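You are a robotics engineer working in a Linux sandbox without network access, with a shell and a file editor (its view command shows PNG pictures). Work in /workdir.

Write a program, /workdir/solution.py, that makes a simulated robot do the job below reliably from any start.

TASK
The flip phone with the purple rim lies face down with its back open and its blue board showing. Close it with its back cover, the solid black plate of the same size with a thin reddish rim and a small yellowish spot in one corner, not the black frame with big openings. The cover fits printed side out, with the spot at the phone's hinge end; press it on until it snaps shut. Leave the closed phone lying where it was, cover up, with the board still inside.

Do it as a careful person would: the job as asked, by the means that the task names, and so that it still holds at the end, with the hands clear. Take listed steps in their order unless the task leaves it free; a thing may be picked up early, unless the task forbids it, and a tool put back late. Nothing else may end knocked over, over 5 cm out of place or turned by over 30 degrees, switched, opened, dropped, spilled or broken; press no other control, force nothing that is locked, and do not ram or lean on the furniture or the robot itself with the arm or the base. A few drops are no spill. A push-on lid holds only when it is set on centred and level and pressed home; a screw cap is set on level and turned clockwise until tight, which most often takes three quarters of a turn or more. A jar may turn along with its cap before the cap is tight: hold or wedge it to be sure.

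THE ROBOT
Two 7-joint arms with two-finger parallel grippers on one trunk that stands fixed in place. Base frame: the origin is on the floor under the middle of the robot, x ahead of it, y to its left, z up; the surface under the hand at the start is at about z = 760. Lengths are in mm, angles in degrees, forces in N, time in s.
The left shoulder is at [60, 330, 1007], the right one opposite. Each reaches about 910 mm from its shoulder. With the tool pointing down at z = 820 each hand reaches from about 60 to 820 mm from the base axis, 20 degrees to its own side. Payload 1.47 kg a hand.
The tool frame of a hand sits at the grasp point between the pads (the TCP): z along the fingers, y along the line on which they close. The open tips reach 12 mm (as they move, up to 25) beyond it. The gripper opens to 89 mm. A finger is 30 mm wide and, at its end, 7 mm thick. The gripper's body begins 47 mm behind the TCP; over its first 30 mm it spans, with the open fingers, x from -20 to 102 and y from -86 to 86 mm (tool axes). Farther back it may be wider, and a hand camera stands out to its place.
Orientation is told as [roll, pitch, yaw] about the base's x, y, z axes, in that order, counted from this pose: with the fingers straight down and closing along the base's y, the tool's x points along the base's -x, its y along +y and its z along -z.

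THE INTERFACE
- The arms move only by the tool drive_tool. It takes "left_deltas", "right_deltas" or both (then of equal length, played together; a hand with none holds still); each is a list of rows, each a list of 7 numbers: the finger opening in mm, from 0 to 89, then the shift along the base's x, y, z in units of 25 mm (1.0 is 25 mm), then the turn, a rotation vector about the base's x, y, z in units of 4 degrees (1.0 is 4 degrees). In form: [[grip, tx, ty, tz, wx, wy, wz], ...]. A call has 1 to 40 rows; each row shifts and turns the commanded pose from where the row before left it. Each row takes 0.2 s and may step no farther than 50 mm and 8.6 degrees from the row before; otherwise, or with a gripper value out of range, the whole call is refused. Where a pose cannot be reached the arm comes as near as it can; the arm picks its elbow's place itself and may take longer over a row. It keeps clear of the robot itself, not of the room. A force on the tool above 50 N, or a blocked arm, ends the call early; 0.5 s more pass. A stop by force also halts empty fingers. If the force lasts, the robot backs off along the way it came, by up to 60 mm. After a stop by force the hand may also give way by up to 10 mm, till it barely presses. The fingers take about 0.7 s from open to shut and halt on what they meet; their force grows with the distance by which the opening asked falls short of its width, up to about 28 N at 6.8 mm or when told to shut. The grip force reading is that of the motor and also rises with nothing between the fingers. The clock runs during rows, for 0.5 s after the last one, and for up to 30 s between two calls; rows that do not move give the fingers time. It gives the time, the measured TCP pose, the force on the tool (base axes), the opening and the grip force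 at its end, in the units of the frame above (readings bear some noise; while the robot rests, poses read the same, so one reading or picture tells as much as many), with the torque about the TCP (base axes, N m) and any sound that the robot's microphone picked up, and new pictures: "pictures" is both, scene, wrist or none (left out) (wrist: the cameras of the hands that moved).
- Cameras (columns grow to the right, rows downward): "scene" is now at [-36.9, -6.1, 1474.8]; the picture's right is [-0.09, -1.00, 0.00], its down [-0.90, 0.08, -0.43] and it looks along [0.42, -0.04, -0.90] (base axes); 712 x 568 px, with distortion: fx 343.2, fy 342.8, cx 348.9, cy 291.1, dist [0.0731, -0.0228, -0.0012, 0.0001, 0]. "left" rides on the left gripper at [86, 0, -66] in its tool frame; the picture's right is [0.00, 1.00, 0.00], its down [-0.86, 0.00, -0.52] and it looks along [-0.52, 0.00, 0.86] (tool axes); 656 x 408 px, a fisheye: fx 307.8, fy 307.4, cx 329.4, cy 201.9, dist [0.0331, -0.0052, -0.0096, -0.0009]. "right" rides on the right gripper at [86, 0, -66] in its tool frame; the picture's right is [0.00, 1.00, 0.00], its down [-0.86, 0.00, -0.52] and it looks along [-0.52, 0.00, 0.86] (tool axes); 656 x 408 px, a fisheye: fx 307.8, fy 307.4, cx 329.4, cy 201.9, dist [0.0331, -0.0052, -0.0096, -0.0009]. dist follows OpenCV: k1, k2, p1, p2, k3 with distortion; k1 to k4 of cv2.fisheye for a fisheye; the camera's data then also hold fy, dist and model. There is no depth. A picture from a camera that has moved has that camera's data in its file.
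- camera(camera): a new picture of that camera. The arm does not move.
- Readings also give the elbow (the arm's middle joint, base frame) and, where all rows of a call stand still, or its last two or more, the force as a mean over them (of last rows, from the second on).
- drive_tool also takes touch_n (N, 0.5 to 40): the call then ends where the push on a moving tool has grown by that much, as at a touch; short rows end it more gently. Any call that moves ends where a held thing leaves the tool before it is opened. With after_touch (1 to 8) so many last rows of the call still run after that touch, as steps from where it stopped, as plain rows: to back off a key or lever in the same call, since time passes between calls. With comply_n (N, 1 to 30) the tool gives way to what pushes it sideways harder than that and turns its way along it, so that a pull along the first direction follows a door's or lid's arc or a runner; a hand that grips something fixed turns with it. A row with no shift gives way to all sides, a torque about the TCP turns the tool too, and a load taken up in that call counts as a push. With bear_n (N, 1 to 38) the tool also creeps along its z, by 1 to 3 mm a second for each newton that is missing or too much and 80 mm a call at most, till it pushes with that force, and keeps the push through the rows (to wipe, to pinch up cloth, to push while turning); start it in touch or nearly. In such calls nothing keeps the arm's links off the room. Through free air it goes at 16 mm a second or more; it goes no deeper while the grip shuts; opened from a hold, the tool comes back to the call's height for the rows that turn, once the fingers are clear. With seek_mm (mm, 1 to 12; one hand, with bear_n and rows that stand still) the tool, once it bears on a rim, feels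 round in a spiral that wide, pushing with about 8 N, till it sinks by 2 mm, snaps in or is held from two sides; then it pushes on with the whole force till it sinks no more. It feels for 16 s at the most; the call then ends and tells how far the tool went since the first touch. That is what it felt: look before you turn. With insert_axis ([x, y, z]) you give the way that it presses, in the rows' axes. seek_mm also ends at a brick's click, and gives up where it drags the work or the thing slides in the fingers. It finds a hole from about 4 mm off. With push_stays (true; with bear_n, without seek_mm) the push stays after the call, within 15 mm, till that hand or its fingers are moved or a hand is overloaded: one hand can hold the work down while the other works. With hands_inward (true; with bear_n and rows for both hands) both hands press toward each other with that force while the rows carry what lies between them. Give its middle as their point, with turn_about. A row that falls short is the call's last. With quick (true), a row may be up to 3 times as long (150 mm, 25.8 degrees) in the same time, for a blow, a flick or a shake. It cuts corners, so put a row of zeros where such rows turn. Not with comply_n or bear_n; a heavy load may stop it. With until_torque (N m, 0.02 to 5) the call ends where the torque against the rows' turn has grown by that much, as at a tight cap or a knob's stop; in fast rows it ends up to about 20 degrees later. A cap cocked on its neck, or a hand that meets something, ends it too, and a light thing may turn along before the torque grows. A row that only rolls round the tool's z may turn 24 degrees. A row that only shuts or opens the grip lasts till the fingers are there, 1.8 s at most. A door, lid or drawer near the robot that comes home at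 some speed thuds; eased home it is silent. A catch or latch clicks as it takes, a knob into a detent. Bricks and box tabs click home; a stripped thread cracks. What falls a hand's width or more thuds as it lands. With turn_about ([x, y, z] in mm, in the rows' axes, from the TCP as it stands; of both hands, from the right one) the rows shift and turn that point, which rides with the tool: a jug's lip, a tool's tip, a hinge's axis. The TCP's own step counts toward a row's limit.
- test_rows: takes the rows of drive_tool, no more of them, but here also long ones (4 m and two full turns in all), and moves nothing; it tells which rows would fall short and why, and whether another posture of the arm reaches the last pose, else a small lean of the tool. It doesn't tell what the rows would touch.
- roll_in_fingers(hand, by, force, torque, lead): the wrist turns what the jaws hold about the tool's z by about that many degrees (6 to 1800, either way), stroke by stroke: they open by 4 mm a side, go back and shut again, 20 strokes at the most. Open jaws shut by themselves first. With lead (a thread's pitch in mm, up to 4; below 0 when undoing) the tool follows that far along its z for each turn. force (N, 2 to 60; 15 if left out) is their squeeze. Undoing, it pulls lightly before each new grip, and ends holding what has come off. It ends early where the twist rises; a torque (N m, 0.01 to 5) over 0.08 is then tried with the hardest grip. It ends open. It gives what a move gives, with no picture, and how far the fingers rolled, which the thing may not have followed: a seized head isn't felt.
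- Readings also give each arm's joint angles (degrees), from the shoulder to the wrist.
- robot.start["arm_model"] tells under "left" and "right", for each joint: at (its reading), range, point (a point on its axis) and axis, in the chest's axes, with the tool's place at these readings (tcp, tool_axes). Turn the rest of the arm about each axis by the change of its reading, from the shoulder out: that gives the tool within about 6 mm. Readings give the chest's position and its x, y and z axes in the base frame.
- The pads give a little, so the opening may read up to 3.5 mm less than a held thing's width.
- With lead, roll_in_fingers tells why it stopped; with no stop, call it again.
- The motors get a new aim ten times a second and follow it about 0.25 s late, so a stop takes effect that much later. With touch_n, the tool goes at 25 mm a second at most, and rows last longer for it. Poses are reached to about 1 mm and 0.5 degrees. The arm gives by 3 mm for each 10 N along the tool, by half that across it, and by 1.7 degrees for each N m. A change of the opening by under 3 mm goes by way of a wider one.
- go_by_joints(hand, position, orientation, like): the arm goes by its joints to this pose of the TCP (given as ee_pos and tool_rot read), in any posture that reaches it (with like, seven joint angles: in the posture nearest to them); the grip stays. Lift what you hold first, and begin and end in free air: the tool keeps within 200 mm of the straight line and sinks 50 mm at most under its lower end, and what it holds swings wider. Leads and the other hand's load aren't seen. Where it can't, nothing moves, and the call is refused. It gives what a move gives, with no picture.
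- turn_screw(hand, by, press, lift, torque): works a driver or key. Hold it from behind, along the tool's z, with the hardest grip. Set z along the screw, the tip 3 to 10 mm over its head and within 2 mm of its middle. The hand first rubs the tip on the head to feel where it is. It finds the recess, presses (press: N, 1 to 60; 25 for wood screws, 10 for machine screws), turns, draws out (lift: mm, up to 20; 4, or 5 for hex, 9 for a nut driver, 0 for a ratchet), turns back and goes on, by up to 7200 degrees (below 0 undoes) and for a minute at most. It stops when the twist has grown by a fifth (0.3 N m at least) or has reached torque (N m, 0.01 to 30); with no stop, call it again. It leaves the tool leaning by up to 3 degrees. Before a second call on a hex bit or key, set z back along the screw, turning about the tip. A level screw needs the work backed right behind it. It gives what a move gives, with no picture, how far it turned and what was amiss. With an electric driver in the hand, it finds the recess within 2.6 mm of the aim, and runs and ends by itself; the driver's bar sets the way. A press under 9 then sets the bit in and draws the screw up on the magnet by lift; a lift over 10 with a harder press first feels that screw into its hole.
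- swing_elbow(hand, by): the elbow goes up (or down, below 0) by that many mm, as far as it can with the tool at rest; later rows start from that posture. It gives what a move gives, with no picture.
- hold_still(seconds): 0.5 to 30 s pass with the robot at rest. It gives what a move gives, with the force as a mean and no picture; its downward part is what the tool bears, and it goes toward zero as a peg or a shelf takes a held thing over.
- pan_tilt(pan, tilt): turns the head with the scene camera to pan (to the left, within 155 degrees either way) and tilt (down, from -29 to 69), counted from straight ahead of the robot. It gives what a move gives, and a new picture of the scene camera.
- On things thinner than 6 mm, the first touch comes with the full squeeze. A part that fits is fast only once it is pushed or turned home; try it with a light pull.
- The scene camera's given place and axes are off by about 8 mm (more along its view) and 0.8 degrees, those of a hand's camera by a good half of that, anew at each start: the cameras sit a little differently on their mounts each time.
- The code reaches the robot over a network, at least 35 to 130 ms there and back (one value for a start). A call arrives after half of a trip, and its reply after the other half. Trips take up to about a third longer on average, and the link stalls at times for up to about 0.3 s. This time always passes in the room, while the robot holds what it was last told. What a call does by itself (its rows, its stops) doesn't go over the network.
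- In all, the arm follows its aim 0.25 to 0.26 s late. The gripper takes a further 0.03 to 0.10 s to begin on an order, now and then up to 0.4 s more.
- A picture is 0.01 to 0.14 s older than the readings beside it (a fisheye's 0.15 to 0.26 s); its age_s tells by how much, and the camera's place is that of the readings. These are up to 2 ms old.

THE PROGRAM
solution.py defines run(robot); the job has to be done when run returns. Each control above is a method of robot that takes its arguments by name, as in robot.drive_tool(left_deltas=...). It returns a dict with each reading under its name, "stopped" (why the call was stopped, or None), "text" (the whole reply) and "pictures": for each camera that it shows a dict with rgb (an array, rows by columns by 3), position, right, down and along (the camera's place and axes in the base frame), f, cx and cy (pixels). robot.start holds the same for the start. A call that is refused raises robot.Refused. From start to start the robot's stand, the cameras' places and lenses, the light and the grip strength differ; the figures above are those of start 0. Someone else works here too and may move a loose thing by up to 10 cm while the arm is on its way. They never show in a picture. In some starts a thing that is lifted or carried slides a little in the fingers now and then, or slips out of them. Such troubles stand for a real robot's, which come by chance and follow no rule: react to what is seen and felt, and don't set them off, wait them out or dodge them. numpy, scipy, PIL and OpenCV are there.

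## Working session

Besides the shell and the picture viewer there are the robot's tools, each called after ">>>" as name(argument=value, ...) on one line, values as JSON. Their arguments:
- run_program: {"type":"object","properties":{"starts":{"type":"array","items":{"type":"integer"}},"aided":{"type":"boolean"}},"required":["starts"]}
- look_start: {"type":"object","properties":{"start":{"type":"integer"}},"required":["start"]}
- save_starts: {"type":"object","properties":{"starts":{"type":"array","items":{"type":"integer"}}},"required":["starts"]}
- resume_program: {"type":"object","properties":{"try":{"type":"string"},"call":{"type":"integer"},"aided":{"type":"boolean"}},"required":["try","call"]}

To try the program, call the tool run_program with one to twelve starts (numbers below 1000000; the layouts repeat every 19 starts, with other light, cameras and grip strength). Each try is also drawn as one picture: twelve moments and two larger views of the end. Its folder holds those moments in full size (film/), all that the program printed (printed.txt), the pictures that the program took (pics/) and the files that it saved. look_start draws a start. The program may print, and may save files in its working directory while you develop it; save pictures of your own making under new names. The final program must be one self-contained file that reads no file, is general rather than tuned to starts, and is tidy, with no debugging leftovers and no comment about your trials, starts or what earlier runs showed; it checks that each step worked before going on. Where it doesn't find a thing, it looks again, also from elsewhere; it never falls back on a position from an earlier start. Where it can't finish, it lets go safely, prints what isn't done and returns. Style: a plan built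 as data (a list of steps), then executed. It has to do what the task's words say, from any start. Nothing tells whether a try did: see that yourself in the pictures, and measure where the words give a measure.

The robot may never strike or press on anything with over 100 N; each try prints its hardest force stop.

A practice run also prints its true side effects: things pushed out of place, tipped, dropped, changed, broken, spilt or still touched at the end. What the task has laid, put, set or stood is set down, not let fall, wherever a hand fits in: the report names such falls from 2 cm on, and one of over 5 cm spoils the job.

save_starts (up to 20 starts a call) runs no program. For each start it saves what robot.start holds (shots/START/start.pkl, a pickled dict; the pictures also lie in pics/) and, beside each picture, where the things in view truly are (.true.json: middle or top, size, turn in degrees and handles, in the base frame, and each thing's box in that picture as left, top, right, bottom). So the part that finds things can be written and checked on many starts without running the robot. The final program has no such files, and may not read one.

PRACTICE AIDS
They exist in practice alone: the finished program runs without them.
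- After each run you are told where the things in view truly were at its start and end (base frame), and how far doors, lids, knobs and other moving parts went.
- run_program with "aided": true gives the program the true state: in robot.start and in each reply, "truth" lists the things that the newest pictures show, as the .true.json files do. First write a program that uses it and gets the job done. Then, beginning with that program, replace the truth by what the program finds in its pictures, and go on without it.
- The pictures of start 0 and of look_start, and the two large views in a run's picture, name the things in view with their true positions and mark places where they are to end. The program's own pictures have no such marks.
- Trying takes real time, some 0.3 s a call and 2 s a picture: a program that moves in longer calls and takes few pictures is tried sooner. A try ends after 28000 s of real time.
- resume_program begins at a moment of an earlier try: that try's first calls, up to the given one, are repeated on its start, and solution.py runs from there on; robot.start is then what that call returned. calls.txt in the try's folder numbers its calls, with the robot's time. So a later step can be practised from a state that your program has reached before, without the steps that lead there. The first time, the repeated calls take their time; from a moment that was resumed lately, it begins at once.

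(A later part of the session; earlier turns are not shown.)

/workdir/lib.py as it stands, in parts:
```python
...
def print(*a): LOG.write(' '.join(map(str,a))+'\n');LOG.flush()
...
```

>>> run_program(starts=[5,10], aided=true)

```text
start 5: the program ran to its end; ended at 202 s after 114 calls; force stops 0; side effects: none; picture: runs/011_start5/film.png
truly, at the start (base frame, mm): flip phone middle [380.0, 100.0, 773.0], turned 90.0 degrees; alcohol spray trigger middle [540.0, 370.0, 940.0], turned to -0.0 degrees (shut 0.0, open 20.0); navy round cell middle [707.0, -177.0, 769.0], turned 92.0 degrees; inverter carton middle [630.0, -329.0, 796.0], turned 105.0 degrees; screen guard pack middle [671.0, -272.0, 763.0], turned 100.0 degrees; parts tray middle [535.0, 200.0, 768.0], turned 90.0 degrees; tissue wisp middle [732.0, -153.0, 771.0]; alcohol spray middle [540.0, 400.0, 872.0], turned 90.0 degrees; tissue shred middle [744.0, -207.0, 771.0]; dead battery tin middle [535.0, 318.0, 777.0], turned 90.0 degrees; keypad phone middle [752.0, -201.0, 765.0], turned -6.0 degrees; small display frame middle [719.0, -110.0, 761.0], turned 102.0 degrees; earphone cable offcut middle [746.0, -283.0, 764.0]; flux tin lid middle [802.0, -164.0, 782.0], turned 90.0 degrees; card reader board middle [750.0, -110.0, 761.0], turned 86.0 degrees; wide cable plug middle [751.0, -294.0, 764.0], turned 78.0 degrees
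truly, at the end (base frame, mm): flip phone middle [380.0, 100.0, 773.0], turned 90.0 degrees; phone back cover middle [372.0, -103.0, 761.0], turned 97.0 degrees; battery spring pins middle [370.0, 92.0, 775.0], slid to -0.0 (shut 0.0, open 3.0); phone main board middle [380.0, 100.0, 774.0], turned 90.0 degrees; flip phone lid middle [380.0, 100.0, 763.0], turned to -0.0 degrees (shut 0.0, open 160.0); display spring pins middle [338.0, 100.0, 771.0], slid to -0.0 (shut 0.0, open 1.0); alcohol spray trigger middle [540.0, 370.0, 940.0], turned to -0.0 degrees (shut 0.0, open 20.0); plastic jar middle [678.0, 12.0, 801.0], turned 86.0 degrees; alcohol spray middle [540.0, 400.0, 872.0], turned 90.0 degrees; loudspeaker middle [701.0, -54.0, 773.0], turned 90.0 degrees; inverter carton middle [630.0, -329.0, 796.0], turned 105.0 degrees; navy round cell middle [707.0, -177.0, 769.0], turned 92.0 degrees; parts tray middle [535.0, 200.0, 768.0], turned 90.0 degrees; screen guard pack middle [671.0, -272.0, 763.0], turned 100.0 degrees; small display frame middle [719.0, -110.0, 761.0], turned 102.0 degrees; tissue wisp middle [732.0, -153.0, 771.0]
truly, parts that move: alcohol spray trigger turns from 0 (shut) to 20 (open) degrees: -0 at the start, -0 to -0 on the way, -0 at the end; fine tweezers leg turns from 0 (shut) to 3 (open) degrees: -0 at the start, -0 to -0 on the way, -0 at the end; battery spring pins slides from 0 (shut) to 3 (open) mm: -0 at the start, -0 to -0 on the way, -0 at the end; flip phone lid turns from 0 (shut) to 160 (open) degrees: -0 at the start, -0 to -0 on the way, -0 at the end; display spring pins slides from 0 (shut) to 1 (open) mm: -0 at the start, -0 to -0 on the way, -0 at the end

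start 10: the program ran to its end; ended at 208 s after 118 calls; force stops 0; side effects: none; picture: runs/011_start10/film.png
truly, at the start (base frame, mm): flip phone middle [380.0, 50.0, 773.0], turned 90.0 degrees; alcohol spray trigger middle [540.0, 320.0, 940.0], turned to -0.0 degrees (shut 0.0, open 20.0); phone main board middle [380.0, 50.0, 774.0], turned 90.0 degrees; parts tray middle [535.0, 150.0, 768.0], turned 90.0 degrees; flip phone lid middle [380.0, 50.0, 763.0], turned to -0.0 degrees (shut 0.0, open 160.0); dead battery tin middle [535.0, 268.0, 777.0], turned 90.0 degrees; alcohol spray middle [540.0, 350.0, 872.0], turned 90.0 degrees; phone back cover middle [380.0, -130.0, 761.0], turned 90.0 degrees; plastic jar middle [678.0, -38.0, 801.0], turned 86.0 degrees; folded bubble wrap middle [706.0, 164.0, 768.0], turned 73.0 degrees; glue tube middle [725.0, 73.0, 782.0], turned 58.0 degrees; inverter carton middle [630.0, -379.0, 796.0], turned 105.0 degrees; radio board middle [708.0, 49.0, 761.0], turned 98.0 degrees; bright round cell middle [759.0, 114.0, 785.0], turned 70.0 degrees; card reader case lid middle [758.0, 125.0, 775.0], turned 117.0 degrees; card reader middle [758.0, 125.0, 765.0], turned 117.0 degrees
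truly, at the end (base frame, mm): flip phone middle [377.0, 47.0, 773.0], turned 91.0 degrees; phone back cover middle [376.0, -163.0, 761.0], turned 92.0 degrees; battery spring pins middle [368.0, 39.0, 775.0], slid to -0.0 (shut 0.0, open 3.0); phone main board middle [378.0, 47.0, 774.0], turned 91.0 degrees; flip phone lid middle [377.0, 47.0, 763.0], turned to -0.0 degrees (shut 0.0, open 160.0); display spring pins middle [335.0, 46.0, 771.0], slid to -0.0 (shut 0.0, open 1.0); alcohol spray trigger middle [540.0, 320.0, 940.0], turned to -0.0 degrees (shut 0.0, open 20.0); plastic jar middle [678.0, -38.0, 801.0], turned 86.0 degrees; alcohol spray middle [540.0, 350.0, 872.0], turned 90.0 degrees; loudspeaker middle [701.0, -104.0, 773.0], turned 90.0 degrees; inverter carton middle [630.0, -379.0, 796.0], turned 105.0 degrees; screen guard pack middle [671.0, -322.0, 763.0], turned 100.0 degrees; navy round cell middle [707.0, -227.0, 769.0], turned 92.0 degrees; small display frame middle [719.0, -160.0, 761.0], turned 102.0 degrees; parts tray middle [535.0, 150.0, 768.0], turned 90.0 degrees; tissue wisp middle [732.0, -203.0, 771.0]
truly, parts that move: alcohol spray trigger turns from 0 (shut) to 20 (open) degrees: -0 at the start, -0 to -0 on the way, -0 at the end; flip phone lid turns from 0 (shut) to 160 (open) degrees: -0 at the start, -0 to -0 on the way, -0 at the end; battery spring pins slides from 0 (shut) to 3 (open) mm: -0 at the start, -0 to -0 on the way, -0 at the end; display spring pins slides from 0 (shut) to 1 (open) mm: -0 at the start, -0.4 to -0 on the way, -0 at the end
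```

```bash
cd /workdir; grep -h TRY runs/011*/log.txt
```

```text
TRY 25 48 [(52.1, 8.8), (52.1, 8.7), (52.1, 8.4), (52.1, 8.2), (52.1, 8.2), (52.1, 8.3)] [ 380. -129.  761.] 90.0 0 [374.5, -128.5, 787.2]
TRY 25 48 [(52.1, 8.5), (52.1, 8.5), (52.1, 8.6), (52.1, 8.8), (48.1, 0.0), (44.7, [377.4, -129.6, 817.5], 'stopped in row 10 (right hand): the held thing left the tool; the commanded pose is now the measured one')] [ 379. -125.  761.] 93.0 0 [377.4, -129.6, 817.5]
TRY 25 44 [(52.0, 17.2), (51.7, 17.2), (52.1, 17.1), (51.5, 17.2), (51.5, 17.9), (51.5, 17.2)] [ 380. -125.  762.] 93.0 0 [374.9, -125.8, 787.9]
TRY 25 0 [(52.2, 28.0), (52.2, 27.7), (52.2, 27.5), (0.1, 19.4), (82.4, [376.2, -10.1, 815.6], 'stopped in row 6 (right hand): the held thing left the tool; the commanded pose is now the measured one')] [379. -17. 761.] 86.0 0 [376.2, -10.2, 815.6]
TRY 35 48 [(48.0, 0.4), (48.0, 0.0), (48.0, 0.0), (48.0, 0.1), (48.0, 0.2), (48.0, 0.0)] [379. -17. 761.] 86.0 0 [378.4, -20.3, 794.5]
TRY 35 44 [(44.1, 1.0), (44.1, 0.0), (44.1, 0.1), (44.1, 0.0), (44.1, 0.1), (44.1, 0.1)] [379. -17. 761.] 86.0 0 [379.2, -14.8, 795.4]
TRY 35 0 [(0.1, 22.6), (0.1, 21.9), (0.1, 21.9), (0.1, 22.0), (0.1, 21.8), (0.1, 22.0)] [379. -35. 761.] 91.0 0 [381.4, -16.0, 794.9]
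TRY 18 48 [(51.9, 8.5), (51.9, 8.3), (51.9, 8.4), (51.9, 8.2), (51.9, 8.6), (51.9, 8.8)] [379. -36. 762.] 91.0 0 [372.1, -36.1, 787.5]
TRY 18 44 [(51.9, 19.2), (51.9, 17.2), (51.9, 16.8), (44.9, 0.1), (182.0, [371.2, -155.8, 814.3], 'stopped in row 6 (right hand): the held thing left the tool; the commanded pose is now the measured one')] [ 377. -163.  761.] 91.0 0 [371.1, -155.8, 814.3]
TRY 25 50 [(51.8, 4.6), (51.8, 3.9), (51.8, 3.8), (51.8, 4.2), (51.8, 4.1), (51.8, 3.9)] [ 376. -162.  763.] 92.0 0 [372.8, -162.5, 789.3]
TRY 25 48 [(51.9, 8.7), (51.9, 8.9), (47.8, 0.0), (18.1, [376.9, -105.1, 816.0], 'stopped in row 4 (right hand): the held thing left the tool; the commanded pose is now the measured one')] [379. -94. 761.] 93.0 0 [376.5, -104.2, 816.2]
TRY 25 48 [(51.8, 8.2), (51.8, 8.3), (51.8, 8.3), (51.8, 8.2), (51.8, 9.1), (51.8, 8.4)] [378. -94. 762.] 93.0 0 [374.8, -94.4, 788.3]
TRY 25 44 [(52.0, 16.9), (52.0, 16.7), (52.0, 17.0), (52.0, 17.1), (52.0, 16.6), (52.0, 17.0)] [378. -94. 763.] 93.0 0 [373.5, -94.6, 788.9]
TRY 25 0 [(51.8, 26.9), (51.8, 26.9), (51.8, 26.4), (51.8, 26.3), (51.8, 26.1), (51.8, 26.6)] [376. -93. 763.] 93.0 0 [373.7, -93.5, 788.6]
TRY 35 48 [(51.9, 9.7), (51.9, 10.1), (47.6, 0.1), (97.2, [378.1, -146.2, 816.6], 'stopped in row 5 (right hand): the held thing left the tool; the commanded pose is now the measured one')] [ 376. -133.  761.] 95.0 0 [377.9, -145.7, 816.7]
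TRY 35 44 [(51.7, 17.2), (51.9, 16.9), (51.9, 17.4), (51.9, 16.7), (51.9, 17.1), (51.9, 17.2)] [ 375. -132.  762.] 96.0 0 [375.9, -132.4, 788.2]
TRY 35 0 [(51.8, 27.4), (51.8, 26.9), (51.8, 27.1), (51.8, 27.2), (51.8, 27.4), (51.8, 27.1)] [ 375. -133.  763.] 96.0 0 [377.2, -132.4, 789.2]
TRY 18 48 [(52.0, 9.9), (52.0, 9.1), (52.0, 9.3), (52.0, 9.1), (52.0, 9.0), (52.0, 8.9)] [ 374. -131.  762.] 96.0 0 [366.9, -132.2, 787.7]
TRY 18 44 [(52.0, 18.7), (52.0, 18.8), (44.1, 0.0), (176.5, [367.0, -103.9, 814.7], 'stopped in row 4 (right hand): the held thing left the tool; the commanded pose is now the measured one')] [ 373. -104.  761.] 97.0 0 [367.2, -104.9, 814.6]
TRY 25 50 [(52.0, 4.1), (52.0, 4.1), (52.0, 4.2), (52.0, 3.9), (52.0, 3.9), (52.0, 4.1)] [ 372. -103.  762.] 97.0 0 [367.4, -103.3, 788.4]
```

```bash
cd /workdir && ls && cat lib.py && cat exp.py && cat mos.py && cat dsum.py
```

```text
dsum.py
exp.py
lib.py
mos.py
pics
runs
shots
solution.py
start0
summ.py
import numpy as np, pickle
LOG=open('log.txt','w')
def print(*a): LOG.write(' '.join(map(str,a))+'\n');LOG.flush()
from scipy.spatial.transform import Rotation as Rot
class X:
    def __init__(s,robot):
        s.robot=robot; s.r=robot.start
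    def show(s,hand,tag=''):
        if tag in ('go','rel'): return
        r=s.r
        extra=[l for l in r['text'].split('\n') if not l.startswith(('left_','right_','chest','head','time')) and 'allow a turn' not in l]
        extra=[e[:150] for e in extra if not e.startswith('stopped in row')]
        print(tag,'t',r['time'],r[hand+'_ee_pos'],r[hand+'_tool_rot'],'F',r[hand+'_contact_force'],r.get(hand+'_mean force'),'T',r[hand+'_ft_torque'],'w',r[hand+'_width'],r[hand+'_finger_force'],'stop',(r['stopped'] or '')[:18],extra)
        if r.get('pictures'): print('      ',[(t['name'][-5:],t['centre'],t['yaw'],t['tilt']) for t in r.get('truth',[]) or [] if t['name'] in('flip phone','phone back cover')])
    def rows(s,hand,rows,tag='',**kw):
        s.r=s.robot.drive_tool(**{hand+'_deltas':[[float(v) for v in r] for r in rows]},**kw)
        s.show(hand,tag); return s.r
    def go(s,hand,p,rpy=(0,0,0),grip=89,step=30,tag='go',**kw):
        r=s.r
        p0=np.array(r[hand+'_ee_pos']);R0=Rot.from_euler('xyz',r[hand+'_tool_rot'],degrees=True)
        R1=Rot.from_euler('xyz',rpy,degrees=True)
        d=np.array(p)-p0;w=(R1*R0.inv()).as_rotvec(degrees=True)
        n=int(max(1,np.ceil(np.linalg.norm(d)/step),np.ceil(np.linalg.norm(w)/6)))
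        return s.rows(hand,[[grip,*(d/n/25),*(w/n/4)]]*n+[[grip,0,0,0,0,0,0]]*2,tag,**kw)
    def rel(s,hand,d,grip,n=1,still=2,tag='rel',**kw):
        d=np.array(d,float)
        return s.rows(hand,[[grip,*(d/n/25),0,0,0]]*n+[[grip,0,0,0,0,0,0]]*still,tag,**kw)
def run(robot):
    x=X(robot);R='right';T={}
    def upd(r):
        for t in r.get('truth',[]): T[t['name']]=t
        return np.array(T['phone back cover']['centre'])
    l=robot.start['left_ee_pos']
    x.go('left',[l[0],l[1],1100]);x.go('left',[330,380,1100])
    x.go(R,[400,-100,950],(0,25,0),pictures='wrist');c=upd(x.r)
    for i,(th,g) in enumerate([(25,48),(25,48),(25,44),(25,0),(35,48),(35,44),(35,0),(18,48),(18,44),(25,50)]):
        t=np.radians(th);sg=1 if c[1]<-110 else -1
        h=22*np.cos(t)+15*np.sin(t); dx=22*np.sin(t)-15*np.cos(t)
        yaw=T['phone back cover']['yaw']-90
        x.go(R,[c[0]+dx,c[1],760+h+20],(0,th,yaw),grip=58)
        x.go(R,[c[0]+dx,c[1],760+h+5],(0,th,yaw),grip=58)
        x.rel(R,[0,0,-15],58,n=15,still=0,touch_n=2)
        r=x.rel(R,[0,0,0],g,n=1,still=4);out=[(r['right_width'],r['right_finger_force'])]
        for d,n in (([0,0,30],6),([0,sg*60,0],4),([0,sg*60,0],4),([0,-sg*120,0],8),([0,0,-27],6)):
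            r=x.rel(R,d,g,n=n);out.append((r['right_width'],r['right_finger_force']))
            if r['stopped']: out.append((r['time'],r['right_ee_pos'],r['stopped'][:200]));break
        r=x.rel(R,[0,0,0],g,pictures='wrist');c=upd(r)
        print('TRY',th,g,out,c,T['phone back cover']['yaw'],T['phone back cover']['tilt'],r['right_ee_pos'])
        x.rel(R,[0,0,0],58);r=x.rel(R,[0,0,20],58,pictures='wrist');c=upd(r)
import sys,glob
from PIL import Image,ImageDraw
run=glob.glob('runs/%s*'%sys.argv[1])[0]
pat=sys.argv[2] if len(sys.argv)>2 else '*'
fs=[f for f in sorted(glob.glob(run+'/pics/'+pat+'.png')) if '/000_' not in f]
if len(sys.argv)>3: fs=eval('fs[%s]'%sys.argv[3])
n=len(fs);W=Image.new('RGB',(3*656,((n+2)//3)*408))
for i,f in enumerate(fs):
    im=Image.open(f).convert('RGB').crop((0,0,656,408));ImageDraw.Draw(im).text((5,5),f.split('/')[-1],fill='white');W.paste(im,((i%3)*656,(i//3)*408))
W.save('pics/m.png')
import pickle,glob,sys
for d in sorted(glob.glob('runs/%s_*'%sys.argv[1])):
    D=pickle.load(open(d+'/data.pkl','rb'));last=None;out=[]
    for v in D:
        t=v['truth'];c=t['phone back cover'];p=t['flip phone']
        cur=(c['centre'],c['yaw'],c['tilt'],p['centre'],p['yaw'])
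        if cur!=last: out.append('%s c%s %d %d p%s %d'%(v['tag'],[int(a) for a in cur[0]],cur[1],cur[2],[int(a) for a in cur[3]],cur[4]))
        last=cur
    L=open(d+'/log.txt').read()
    print(d,'snap' in L,' | '.join(out))
```

```bash
cd /workdir && ls runs && ls runs/010_start3 runs/010_start3/pics && cat shots/0/pics/000_scene.true.json | head -80
```

```text
002_start0
003_start0
004_start0
005_start0
006_start8
007_start8
008_start8
009_start0
009_start1
009_start2
010_start10
010_start11
010_start3
010_start4
010_start5
010_start6
010_start7
010_start9
011_start10
011_start5
runs/010_start3:
calls.txt
data.pkl
film
film.png
log.txt
pics
printed.txt
solution.py

runs/010_start3/pics:
000_left.json
000_left.png
000_right.json
000_right.png
000_scene.json
000_scene.png
005_right.json
005_right.png
007_right.json
007_right.png
010_right.json
010_right.png
012_right.json
012_right.png
015_right.json
015_right.png
017_right.json
017_right.png
021_right.json
021_right.png
025_right.json
025_right.png
028_right.json
028_right.png
036_right.json
036_right.png
{"time_s": 0.0, "things": [{"name": "flip phone", "centre": [430.0, 100.0, 773.0], "size": [52.0, 106.0, 12.0], "yaw": 90.0, "tilt": 0, "foot_top_z": [767.0, 779.0], "box": [271, 229, 295, 273]}, {"name": "alcohol spray trigger", "centre": [590.0, 369.0, 940.0], "handles": [[590.0, 363.0, 935.0]], "moves": "turns", "axis": [1.0, 0.0, 0.0], "pivot": [590.0, 374.0, 963.0], "now": -0.0, "shut_open": [0.0, 20.0], "box": [127, 144, 145, 162]}, {"name": "phone back cover", "centre": [430.0, -80.0, 761.0], "size": [52.0, 106.0, 2.0], "yaw": 90.0, "tilt": 0, "foot_top_z": [760.0, 762.0], "box": [345, 227, 370, 266]}, {"name": "parts tray", "centre": [585.0, 200.0, 768.0], "size": [130.0, 90.0, 16.0], "yaw": 90.0, "tilt":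 0, "foot_top_z": [760.0, 776.0], "box": [214, 185, 269, 220]}, {"name": "alcohol spray", "centre": [590.0, 400.0, 872.0], "size": [99.0, 52.0, 225.0], "yaw": 90.0, "tilt": 0, "foot_top_z": [760.0, 985.0], "box": [86, 128, 175, 216]}, {"name": "phone main board", "centre": [430.0, 100.0, 774.0], "size": [45.0, 100.0, 8.0], "yaw": 90.0, "tilt": 4, "foot_top_z": [767.0, 781.0], "box": [273, 232, 294, 267]}, {"name": "dead battery tin", "centre": [585.0, 318.0, 777.0], "size": [75.0, 85.0, 35.0], "yaw": 90.0, "tilt": 0, "foot_top_z": [760.0, 795.0], "box": [173, 184, 212, 222]}, {"name": "flip phone lid", "centre": [430.0, 100.0, 763.0], "handles": [[482.0, 100.0, 763.0]], "moves": "turns", "axis": [0.0, 1.0, 0.0], "pivot": [374.0, 100.0, 767.0], "now": -0.0, "shut_open": [0.0, 160.0], "box": [277, 237, 295, 273]}, {"name": "folded bubble wrap", "centre": [756.0, 214.0, 768.0], "size": [120.0, 70.0, 16.0], "yaw": 73.0, "tilt": 0, "foot_top_z": [760.0, 776.0], "box": [222, 142, 261, 168]}, {"name": "inverter carton", "centre": [680.0, -329.0, 796.0], "size": [190.0, 125.0, 62.0], "yaw": 105.0, "tilt": 5, "foot_top_z": [760.0, 833.0], "box": [399, 116, 487, 188]}, {"name": "plastic jar", "centre": [728.0, 12.0, 801.0], "size": [81.0, 81.0, 150.0], "yaw": 86.0, "tilt": 90, "foot_top_z": [760.0, 841.0], "box": [294, 114, 327, 178]}, {"name": "glue tube", "centre": [776.0, 123.0, 782.0], "size": [32.0, 102.0, 13.0], "yaw": 58.0, "tilt": 0, "foot_top_z": [776.0, 789.0], "box": [256, 130, 282, 158]}, {"name": "radio board", "centre": [758.0, 99.0, 761.0], "size": [40.0, 52.0, 2.0], "yaw": 98.0, "tilt": 0, "foot_top_z": [760.0, 762.0], "box": [273, 145, 289, 161]}, {"name": "screen guard pack", "centre": [721.0, -272.0, 763.0], "size": [190.0, 62.0, 7.0], "yaw": 100.0, "tilt": 0, "foot_top_z":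 [760.0, 767.0], "box": [382, 159, 402, 168]}, {"name": "navy round cell", "centre": [757.0, -177.0, 769.0], "size": [66.0, 17.0, 17.0], "yaw": 92.0, "tilt": 0, "foot_top_z": [760.0, 777.0]}, {"name": "loudspeaker", "centre": [751.0, -54.0, 773.0], "size": [82.0, 80.0, 26.0], "yaw": 90.0, "tilt": 0, "foot_top_z": [760.0, 786.0], "box": [323, 139, 350, 162]}]}
```

```bash
cd /workdir && python mos.py 010_start3 && cat runs/010_start3/solution.py | tail -60 && cat runs/010_start3/pics/005_right.json && cat runs/010_start3/log.txt | cut -c1-300
```

```text
        extra=[l for l in r['text'].split('\n') if not l.startswith(('left_','right_','chest','head','time')) and 'allow a turn' not in l]
        extra=[e[:150] for e in extra if not e.startswith('stopped in row')]
        print(tag,'t',r['time'],r[hand+'_ee_pos'],r[hand+'_tool_rot'],'F',r[hand+'_contact_force'],r.get(hand+'_mean force'),'T',r[hand+'_ft_torque'],'w',r[hand+'_width'],r[hand+'_finger_force'],'stop',(r['stopped'] or '')[:18],extra)
        if r.get('pictures'): print('      ',[(t['name'][-5:],t['centre'],t['yaw'],t['tilt']) for t in r.get('truth',[]) or [] if t['name'] in('flip phone','phone back cover')])
    def rows(s,hand,rows,tag='',**kw):
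        s.r=s.robot.drive_tool(**{hand+'_deltas':[[float(v) for v in r] for r in rows]},**kw)
        s.show(hand,tag); return s.r
    def go(s,hand,p,rpy=(0,0,0),grip=89,step=30,tag='go',**kw):
        r=s.r
        p0=np.array(r[hand+'_ee_pos']);R0=Rot.from_euler('xyz',r[hand+'_tool_rot'],degrees=True)
        R1=Rot.from_euler('xyz',rpy,degrees=True)
        d=np.array(p)-p0;w=(R1*R0.inv()).as_rotvec(degrees=True)
        n=int(max(1,np.ceil(np.linalg.norm(d)/step),np.ceil(np.linalg.norm(w)/6)))
        return s.rows(hand,[[grip,*(d/n/25),*(w/n/4)]]*n+[[grip,0,0,0,0,0,0]]*2,tag,**kw)
    def rel(s,hand,d,grip,n=1,still=2,tag='rel',**kw):
        d=np.array(d,float)
        return s.rows(hand,[[grip,*(d/n/25),0,0,0]]*n+[[grip,0,0,0,0,0,0]]*still,tag,**kw)
def run(robot):
    x=X(robot);R='right';D=[];T={}
    def upd(r):
        for t in r.get('truth',[]): T[t['name']]=t
        return np.array(T['phone back cover']['centre']),np.array(T['flip phone']['centre'])
    def snap(tag):
        r=x.r;upd(r)
        D.append(dict(tag=tag,pic=r['pictures']['right'],truth={k:v for k,v in T.items() if k in('phone back cover','flip phone')},**{k:r['right_'+k] for k in('ee_pos','tool_rot','width')}))
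        pickle.dump(D,open('data.pkl','wb'))
    def cam(p,yaw,th,g,tag):
        M=Rot.from_euler('xyz',(0,th,yaw),degrees=True).as_matrix()@np.diag([-1,1,-1.])
        x.go(R,np.array(p)-M@[86,0,-66],(0,th,yaw),grip=g)
        x.rel(R,[0,0,0],g,still=1,pictures='wrist',tag=tag);snap(tag)
    l=robot.start['left_ee_pos']
    x.go('left',[l[0],l[1],1100]);x.go('left',[330,380,1100])
    cam([400,-20,1080],0,25,89,'survey');c,p=upd(x.r)
    cam([p[0]+20,p[1],779+170],0,25,89,'phoneA');c,p=upd(x.r)
    cam([p[0]-10,p[1]+5,779+160],-40,20,89,'phoneB');c,p=upd(x.r)
    cam([c[0],c[1],760+190],-40,20,89,'coverA');c,p=upd(x.r)
    cam([c[0]-10,c[1],760+170],0,25,89,'coverB');c,p=upd(x.r)
    th=25;t=np.radians(th);g=48
    h=22*np.cos(t)+15*np.sin(t); dx=22*np.sin(t)-15*np.cos(t)
    for i in range(3):
        yaw=T['phone back cover']['yaw']-90;c0=c
        x.go(R,[c[0]+dx,c[1],760+h+10],(0,th,yaw),grip=58)
        x.go(R,[c[0]+dx,c[1],760+h+8],(0,th,yaw),grip=58,tag='pre',pictures='wrist');snap('pre');c,p=upd(x.r)
        if np.linalg.norm(c-c0)<2:break
        x.rel(R,[0,0,30],58)
    x.rel(R,[0,0,-15],58,n=15,still=0,touch_n=2,tag='touch')
    r=x.rel(R,[0,0,0],g,n=1,still=4,tag='close')
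    off=np.array(r['right_ee_pos'])-c
    x.rel(R,[0,0,10],g,n=4,tag='lift',pictures='wrist');snap('held')
    x.rel(R,[0,0,20],g,n=4,tag='lift')
    tgt=p+off;tgt[2]=816
    x.go(R,tgt+[50,0,0],(0,th,0),grip=g,step=15,tag='carry')
    x.rel(R,[0,0,0],g,still=1,pictures='wrist',tag='peek');snap('peek')
    x.go(R,tgt+[0,0,-4],(0,th,0),grip=g,step=15,tag='carry')
    x.go(R,tgt+[0,0,-4],(0,th,0),grip=g,step=15,pictures='wrist',tag='hover');snap('hover')
    x.rel(R,[0,0,-10],g,n=20,still=0,touch_n=1.5,tag='touch')
    x.rel(R,[0,0,-4],g,n=8,still=3,tag='push')
    x.rel(R,[0,0,0],60,n=1,still=3)
    x.rel(R,[0,0,30],60,n=3,still=3)
    cam([p[0]+20,p[1],779+170],0,25,89,'done')
{"position": [399.9, -19.9, 1079.5], "right": [-0.0012, 1.0, -0.0027], "down": [0.9944, 0.0014, 0.1058], "along": [0.1058, -0.0025, -0.9944], "f": 307.8, "cx": 329.4, "cy": 201.9, "fy": 307.4, "dist": [0.0331, -0.0052, -0.0096, -0.0009], "model": "fisheye", "age_s": 0.206}survey t 7.5 [449.9, -20.5, 984.1] [-0.1, 25.0, -0.1] F [-0.6, -0.1, 0.0] [-0.38, -0.02, 0.02] T [0.03, -0.04, 0.02] w 88.9 0.0 stop  []
       [('phone', [430.0, 100.0, 773.0], 90.0, 0), ('cover', [430.0, -80.0, 761.0], 90.0, 0)]
phoneA t 11.0 [499.5, 100.0, 852.5] [0.1, 25.0, 0.2] F [0.1, -0.2, 0.0] [-0.06, 0.3, -0.2] T [-0.01, 0.01, -0.02] w 88.9 0.0 stop  []
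       [('phone', [430.0, 100.0, 773.0], 90.0, 0), ('cover', [430.0, -80.0, 761.0], 90.0, 0)]
phoneB t 14.4 [464.5, 67.5, 847.3] [-0.2, 19.9, -40.1] F [-0.7, 0.1, 0.7] [-0.08, -0.03, 0.11] T [0.02, -0.03, 0.0] w 88.9 0.0 stop  []
       [('phone', [430.0, 100.0, 773.0], 90.0, 0), ('cover', [430.0, -80.0, 761.0], 90.0, 0)]
coverA t 17.9 [474.4, -116.3, 858.4] [0.1, 20.0, -39.9] F [1.5, 0.4, 0.0] [0.07, 0.17, -0.37] T [0.01, 0.01, 0.0] w 88.9 0.1 stop  []
       [('phone', [430.0, 100.0, 773.0], 90.0, 0), ('cover', [430.0, -80.0, 761.0], 90.0, 0)]
coverB t 21.4 [471.0, -80.9, 834.3] [0.0, 24.9, -0.1] F [-0.6, 0.1, -0.3] [-0.19, -0.07, -0.04] T [0.01, 0.0, -0.03] w 88.9 0.0 stop  []
       [('phone', [430.0, 100.0, 773.0], 90.0, 0), ('cover', [430.0, -80.0, 761.0], 90.0, 0)]
pre t 24.1 [425.6, -80.0, 794.0] [0.0, 25.1, -0.1] F [-0.1, 0.2, 0.2] [-0.3, 0.21, 0.18] T [-0.04, -0.01, 0.02] w 57.7 0.2 stop  []
       [('phone', [430.0, 100.0, 773.0], 90.0, 0), ('cover', [430.0, -80.0, 761.0], 90.0, 0)]
touch t 26.8 [426.0, -80.5, 785.7] [0.0, 25.1, -0.1] F [-0.1, 0.0, -0.6] None T [0.01, -0.02, 0.03] w 57.7 0.2 stop stopped in row 10  []
close t 28.6 [426.4, -80.6, 786.9] [0.0, 25.0, -0.1] F [0.6, -0.8, 2.8] [0.15, -0.63, 2.46] T [-0.01, -0.04, 0.01] w 51.6 7.8 stop  []
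lift t 30.5 [425.8, -80.7, 795.3] [0.0, 25.1, -0.1] F [-0.2, 0.5, -1.3] [-0.26, -0.07, 0.16] T [0.03, 0.03, 0.01] w 51.6 7.5 stop  []
       [('phone', [430.0, 100.0, 773.0], 90.0, 0), ('cover', [429.0, -80.0, 769.0], 90.0, 1)]
lift t 32.3 [426.0, -80.3, 815.8] [0.0, 25.1, 0.0] F [-0.2, -0.6, -0.1] [-0.18, 0.06, -0.27] T [-0.02, 0.02, 0.01] w 51.6 7.2 stop  []
carry t 36.0 [476.2, 98.7, 815.3] [0.0, 25.1, 0.0] F [-1.3, -0.8, 0.0] [-0.06, 0.23, 0.09] T [-0.01, 0.01, 0.0] w 51.6 6.8 stop  []
peek t 37.0 [476.2, 98.6, 815.3] [0.0, 25.1, 0.0] F [0.6, -0.1, 0.6] [-0.02, 0.02, -0.3] T [0.0, -0.03, -0.03] w 51.6 7.5 stop  []
       [('phone', [430.0, 100.0, 773.0], 90.0, 0), ('cover', [480.0, 99.0, 789.0], 90.0, 1)]
carry t 38.8 [426.9, 99.4, 812.6] [0.0, 25.1, -0.1] F [-0.3, 0.6, 0.7] [0.03, -0.02, -0.14] T [0.01, -0.03, 0.0] w 51.6 8.0 stop  []
hover t 40.1 [426.0, 99.4, 811.6] [0.0, 24.6, -0.1] F [-0.2, 0.5, -0.5] [-0.02, 0.19, 0.1] T [0.03, 0.0, 0.02] w 51.6 7.1 stop  []
       [('phone', [430.0, 100.0, 773.0], 90.0, 0), ('cover', [430.0, 100.0, 785.0], 90.0, 1)]
touch t 43.1 [426.0, 99.9, 807.7] [0.0, 24.6, -0.1] F [-0.1, -0.1, 2.4] None T [-0.01, 0.0, 0.02] w 51.6 7.7 stop stopped in row 12  []
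push t 45.9 [426.8, 100.7, 806.3] [0.1, 24.6, 0.0] F [-0.9, -0.8, 6.4] [-1.08, -1.02, 5.93] T [0.03, 0.02, 0.01] w 51.6 7.6 stop  ['heard: snap']
done t 52.4 [500.0, 99.0, 853.2] [0.1, 25.1, 0.1] F [-0.3, -0.9, 0.4] [0.03, 0.01, 0.13] T [0.0, 0.01, 0.0] w 88.7 0.1 stop  []
       [('phone', [431.0, 101.0, 773.0], 90.0, 0), ('cover', [431.0, 101.0, 780.0], 90.0, 0)]
```

View /workdir/pics/m.png

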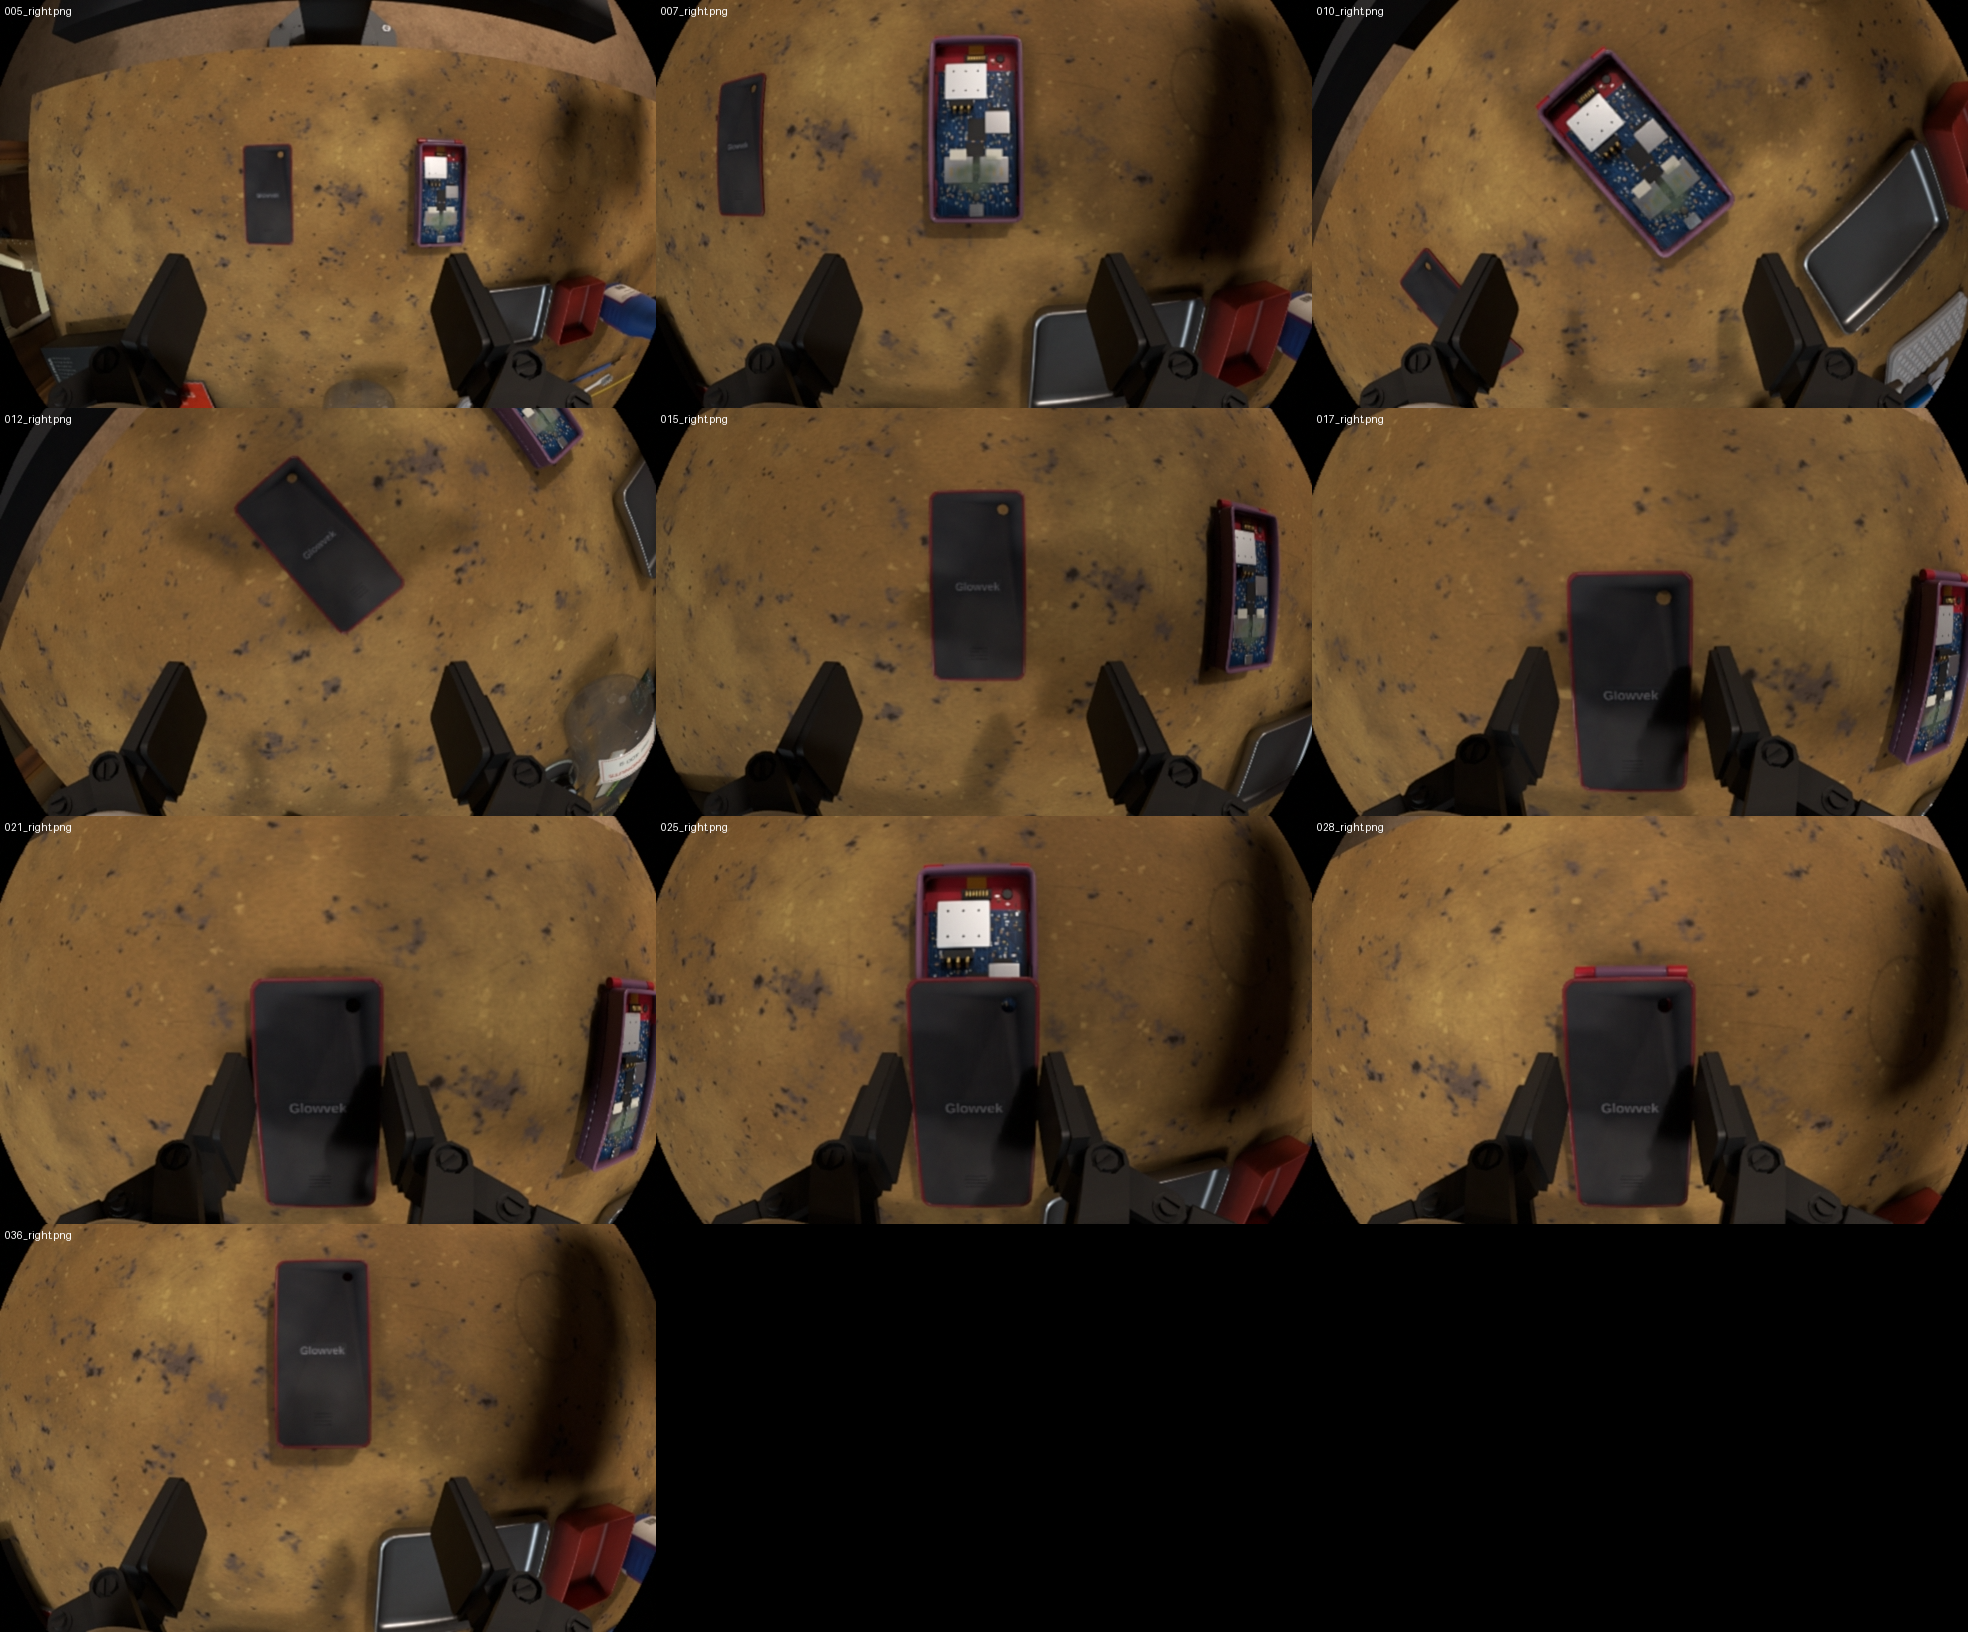

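View /workdir/start0/pics/000_scene.png

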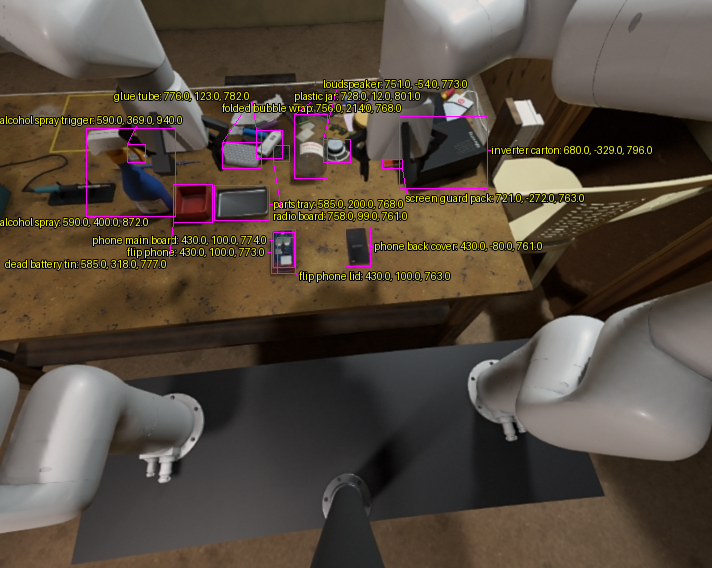

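```bash
cd /workdir && cat > feat.py <<'E'
import pickle,glob,numpy as np,cv2
from PIL import Image
rows=[]
for s in (3,4,5,6,7,9,10,11):
    D={d['tag']:d for d in pickle.load(open(f'runs/010_start{s}/data.pkl','rb'))}
    im=D['survey']['pic']['rgb'].astype(np.float32)
    tab=np.median(im[100:260,100:560].reshape(-1,3),0)
    fing=np.median(np.r_[im[280:340,165:195].reshape(-1,3),im[280:340,440:470].reshape(-1,3)],0)
    print(s,tab,fing,D['survey']['pic']['f'],D['survey']['pic']['cx'],D['survey']['pic']['cy'])
    n=np.cross(tab,[1,1,1]);n/=np.linalg.norm(n)
    L=im.mean(2);Lt=tab.mean()
    m=im@n/Lt
    yv=tab-Lt;yv/=yv@yv
    y=(im@yv)/((L+0.08*Lt)/Lt)
    c=(slice(110,270),slice(170,500))
    g=lambda a:np.repeat(np.clip(a,0,255).astype(np.uint8)[...,None],3,2)
    rows.append(np.hstack([im[c].astype(np.uint8),g(128+m[c]*600),g(128+y[c]*100),g(L[c]/Lt*160)]))
Image.fromarray(np.vstack(rows)).resize((1320*3//2,1280*3//2),Image.LANCZOS).save('pics/m.png')
E
python feat.py
```

```text
3 [125.  92.  53.] [29. 24. 18.] 307.8 329.4 201.9
4 [169. 129.  76.] [36. 30. 23.] 307.8 329.4 201.9
5 [129.  95.  55.] [24. 20. 15.] 307.8 329.4 201.9
6 [167. 126.  72.] [38. 33. 27.] 307.8 329.4 201.9
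7 [147. 111.  63.] [32. 26. 19.] 307.8 329.4 201.9
9 [124.  90.  53.] [29. 25. 21.] 307.8 329.4 201.9
10 [137. 106.  67.] [32. 28. 24.] 307.8 329.4 201.9
11 [128.  90.  50.] [25. 18. 13.] 307.8 329.4 201.9
```

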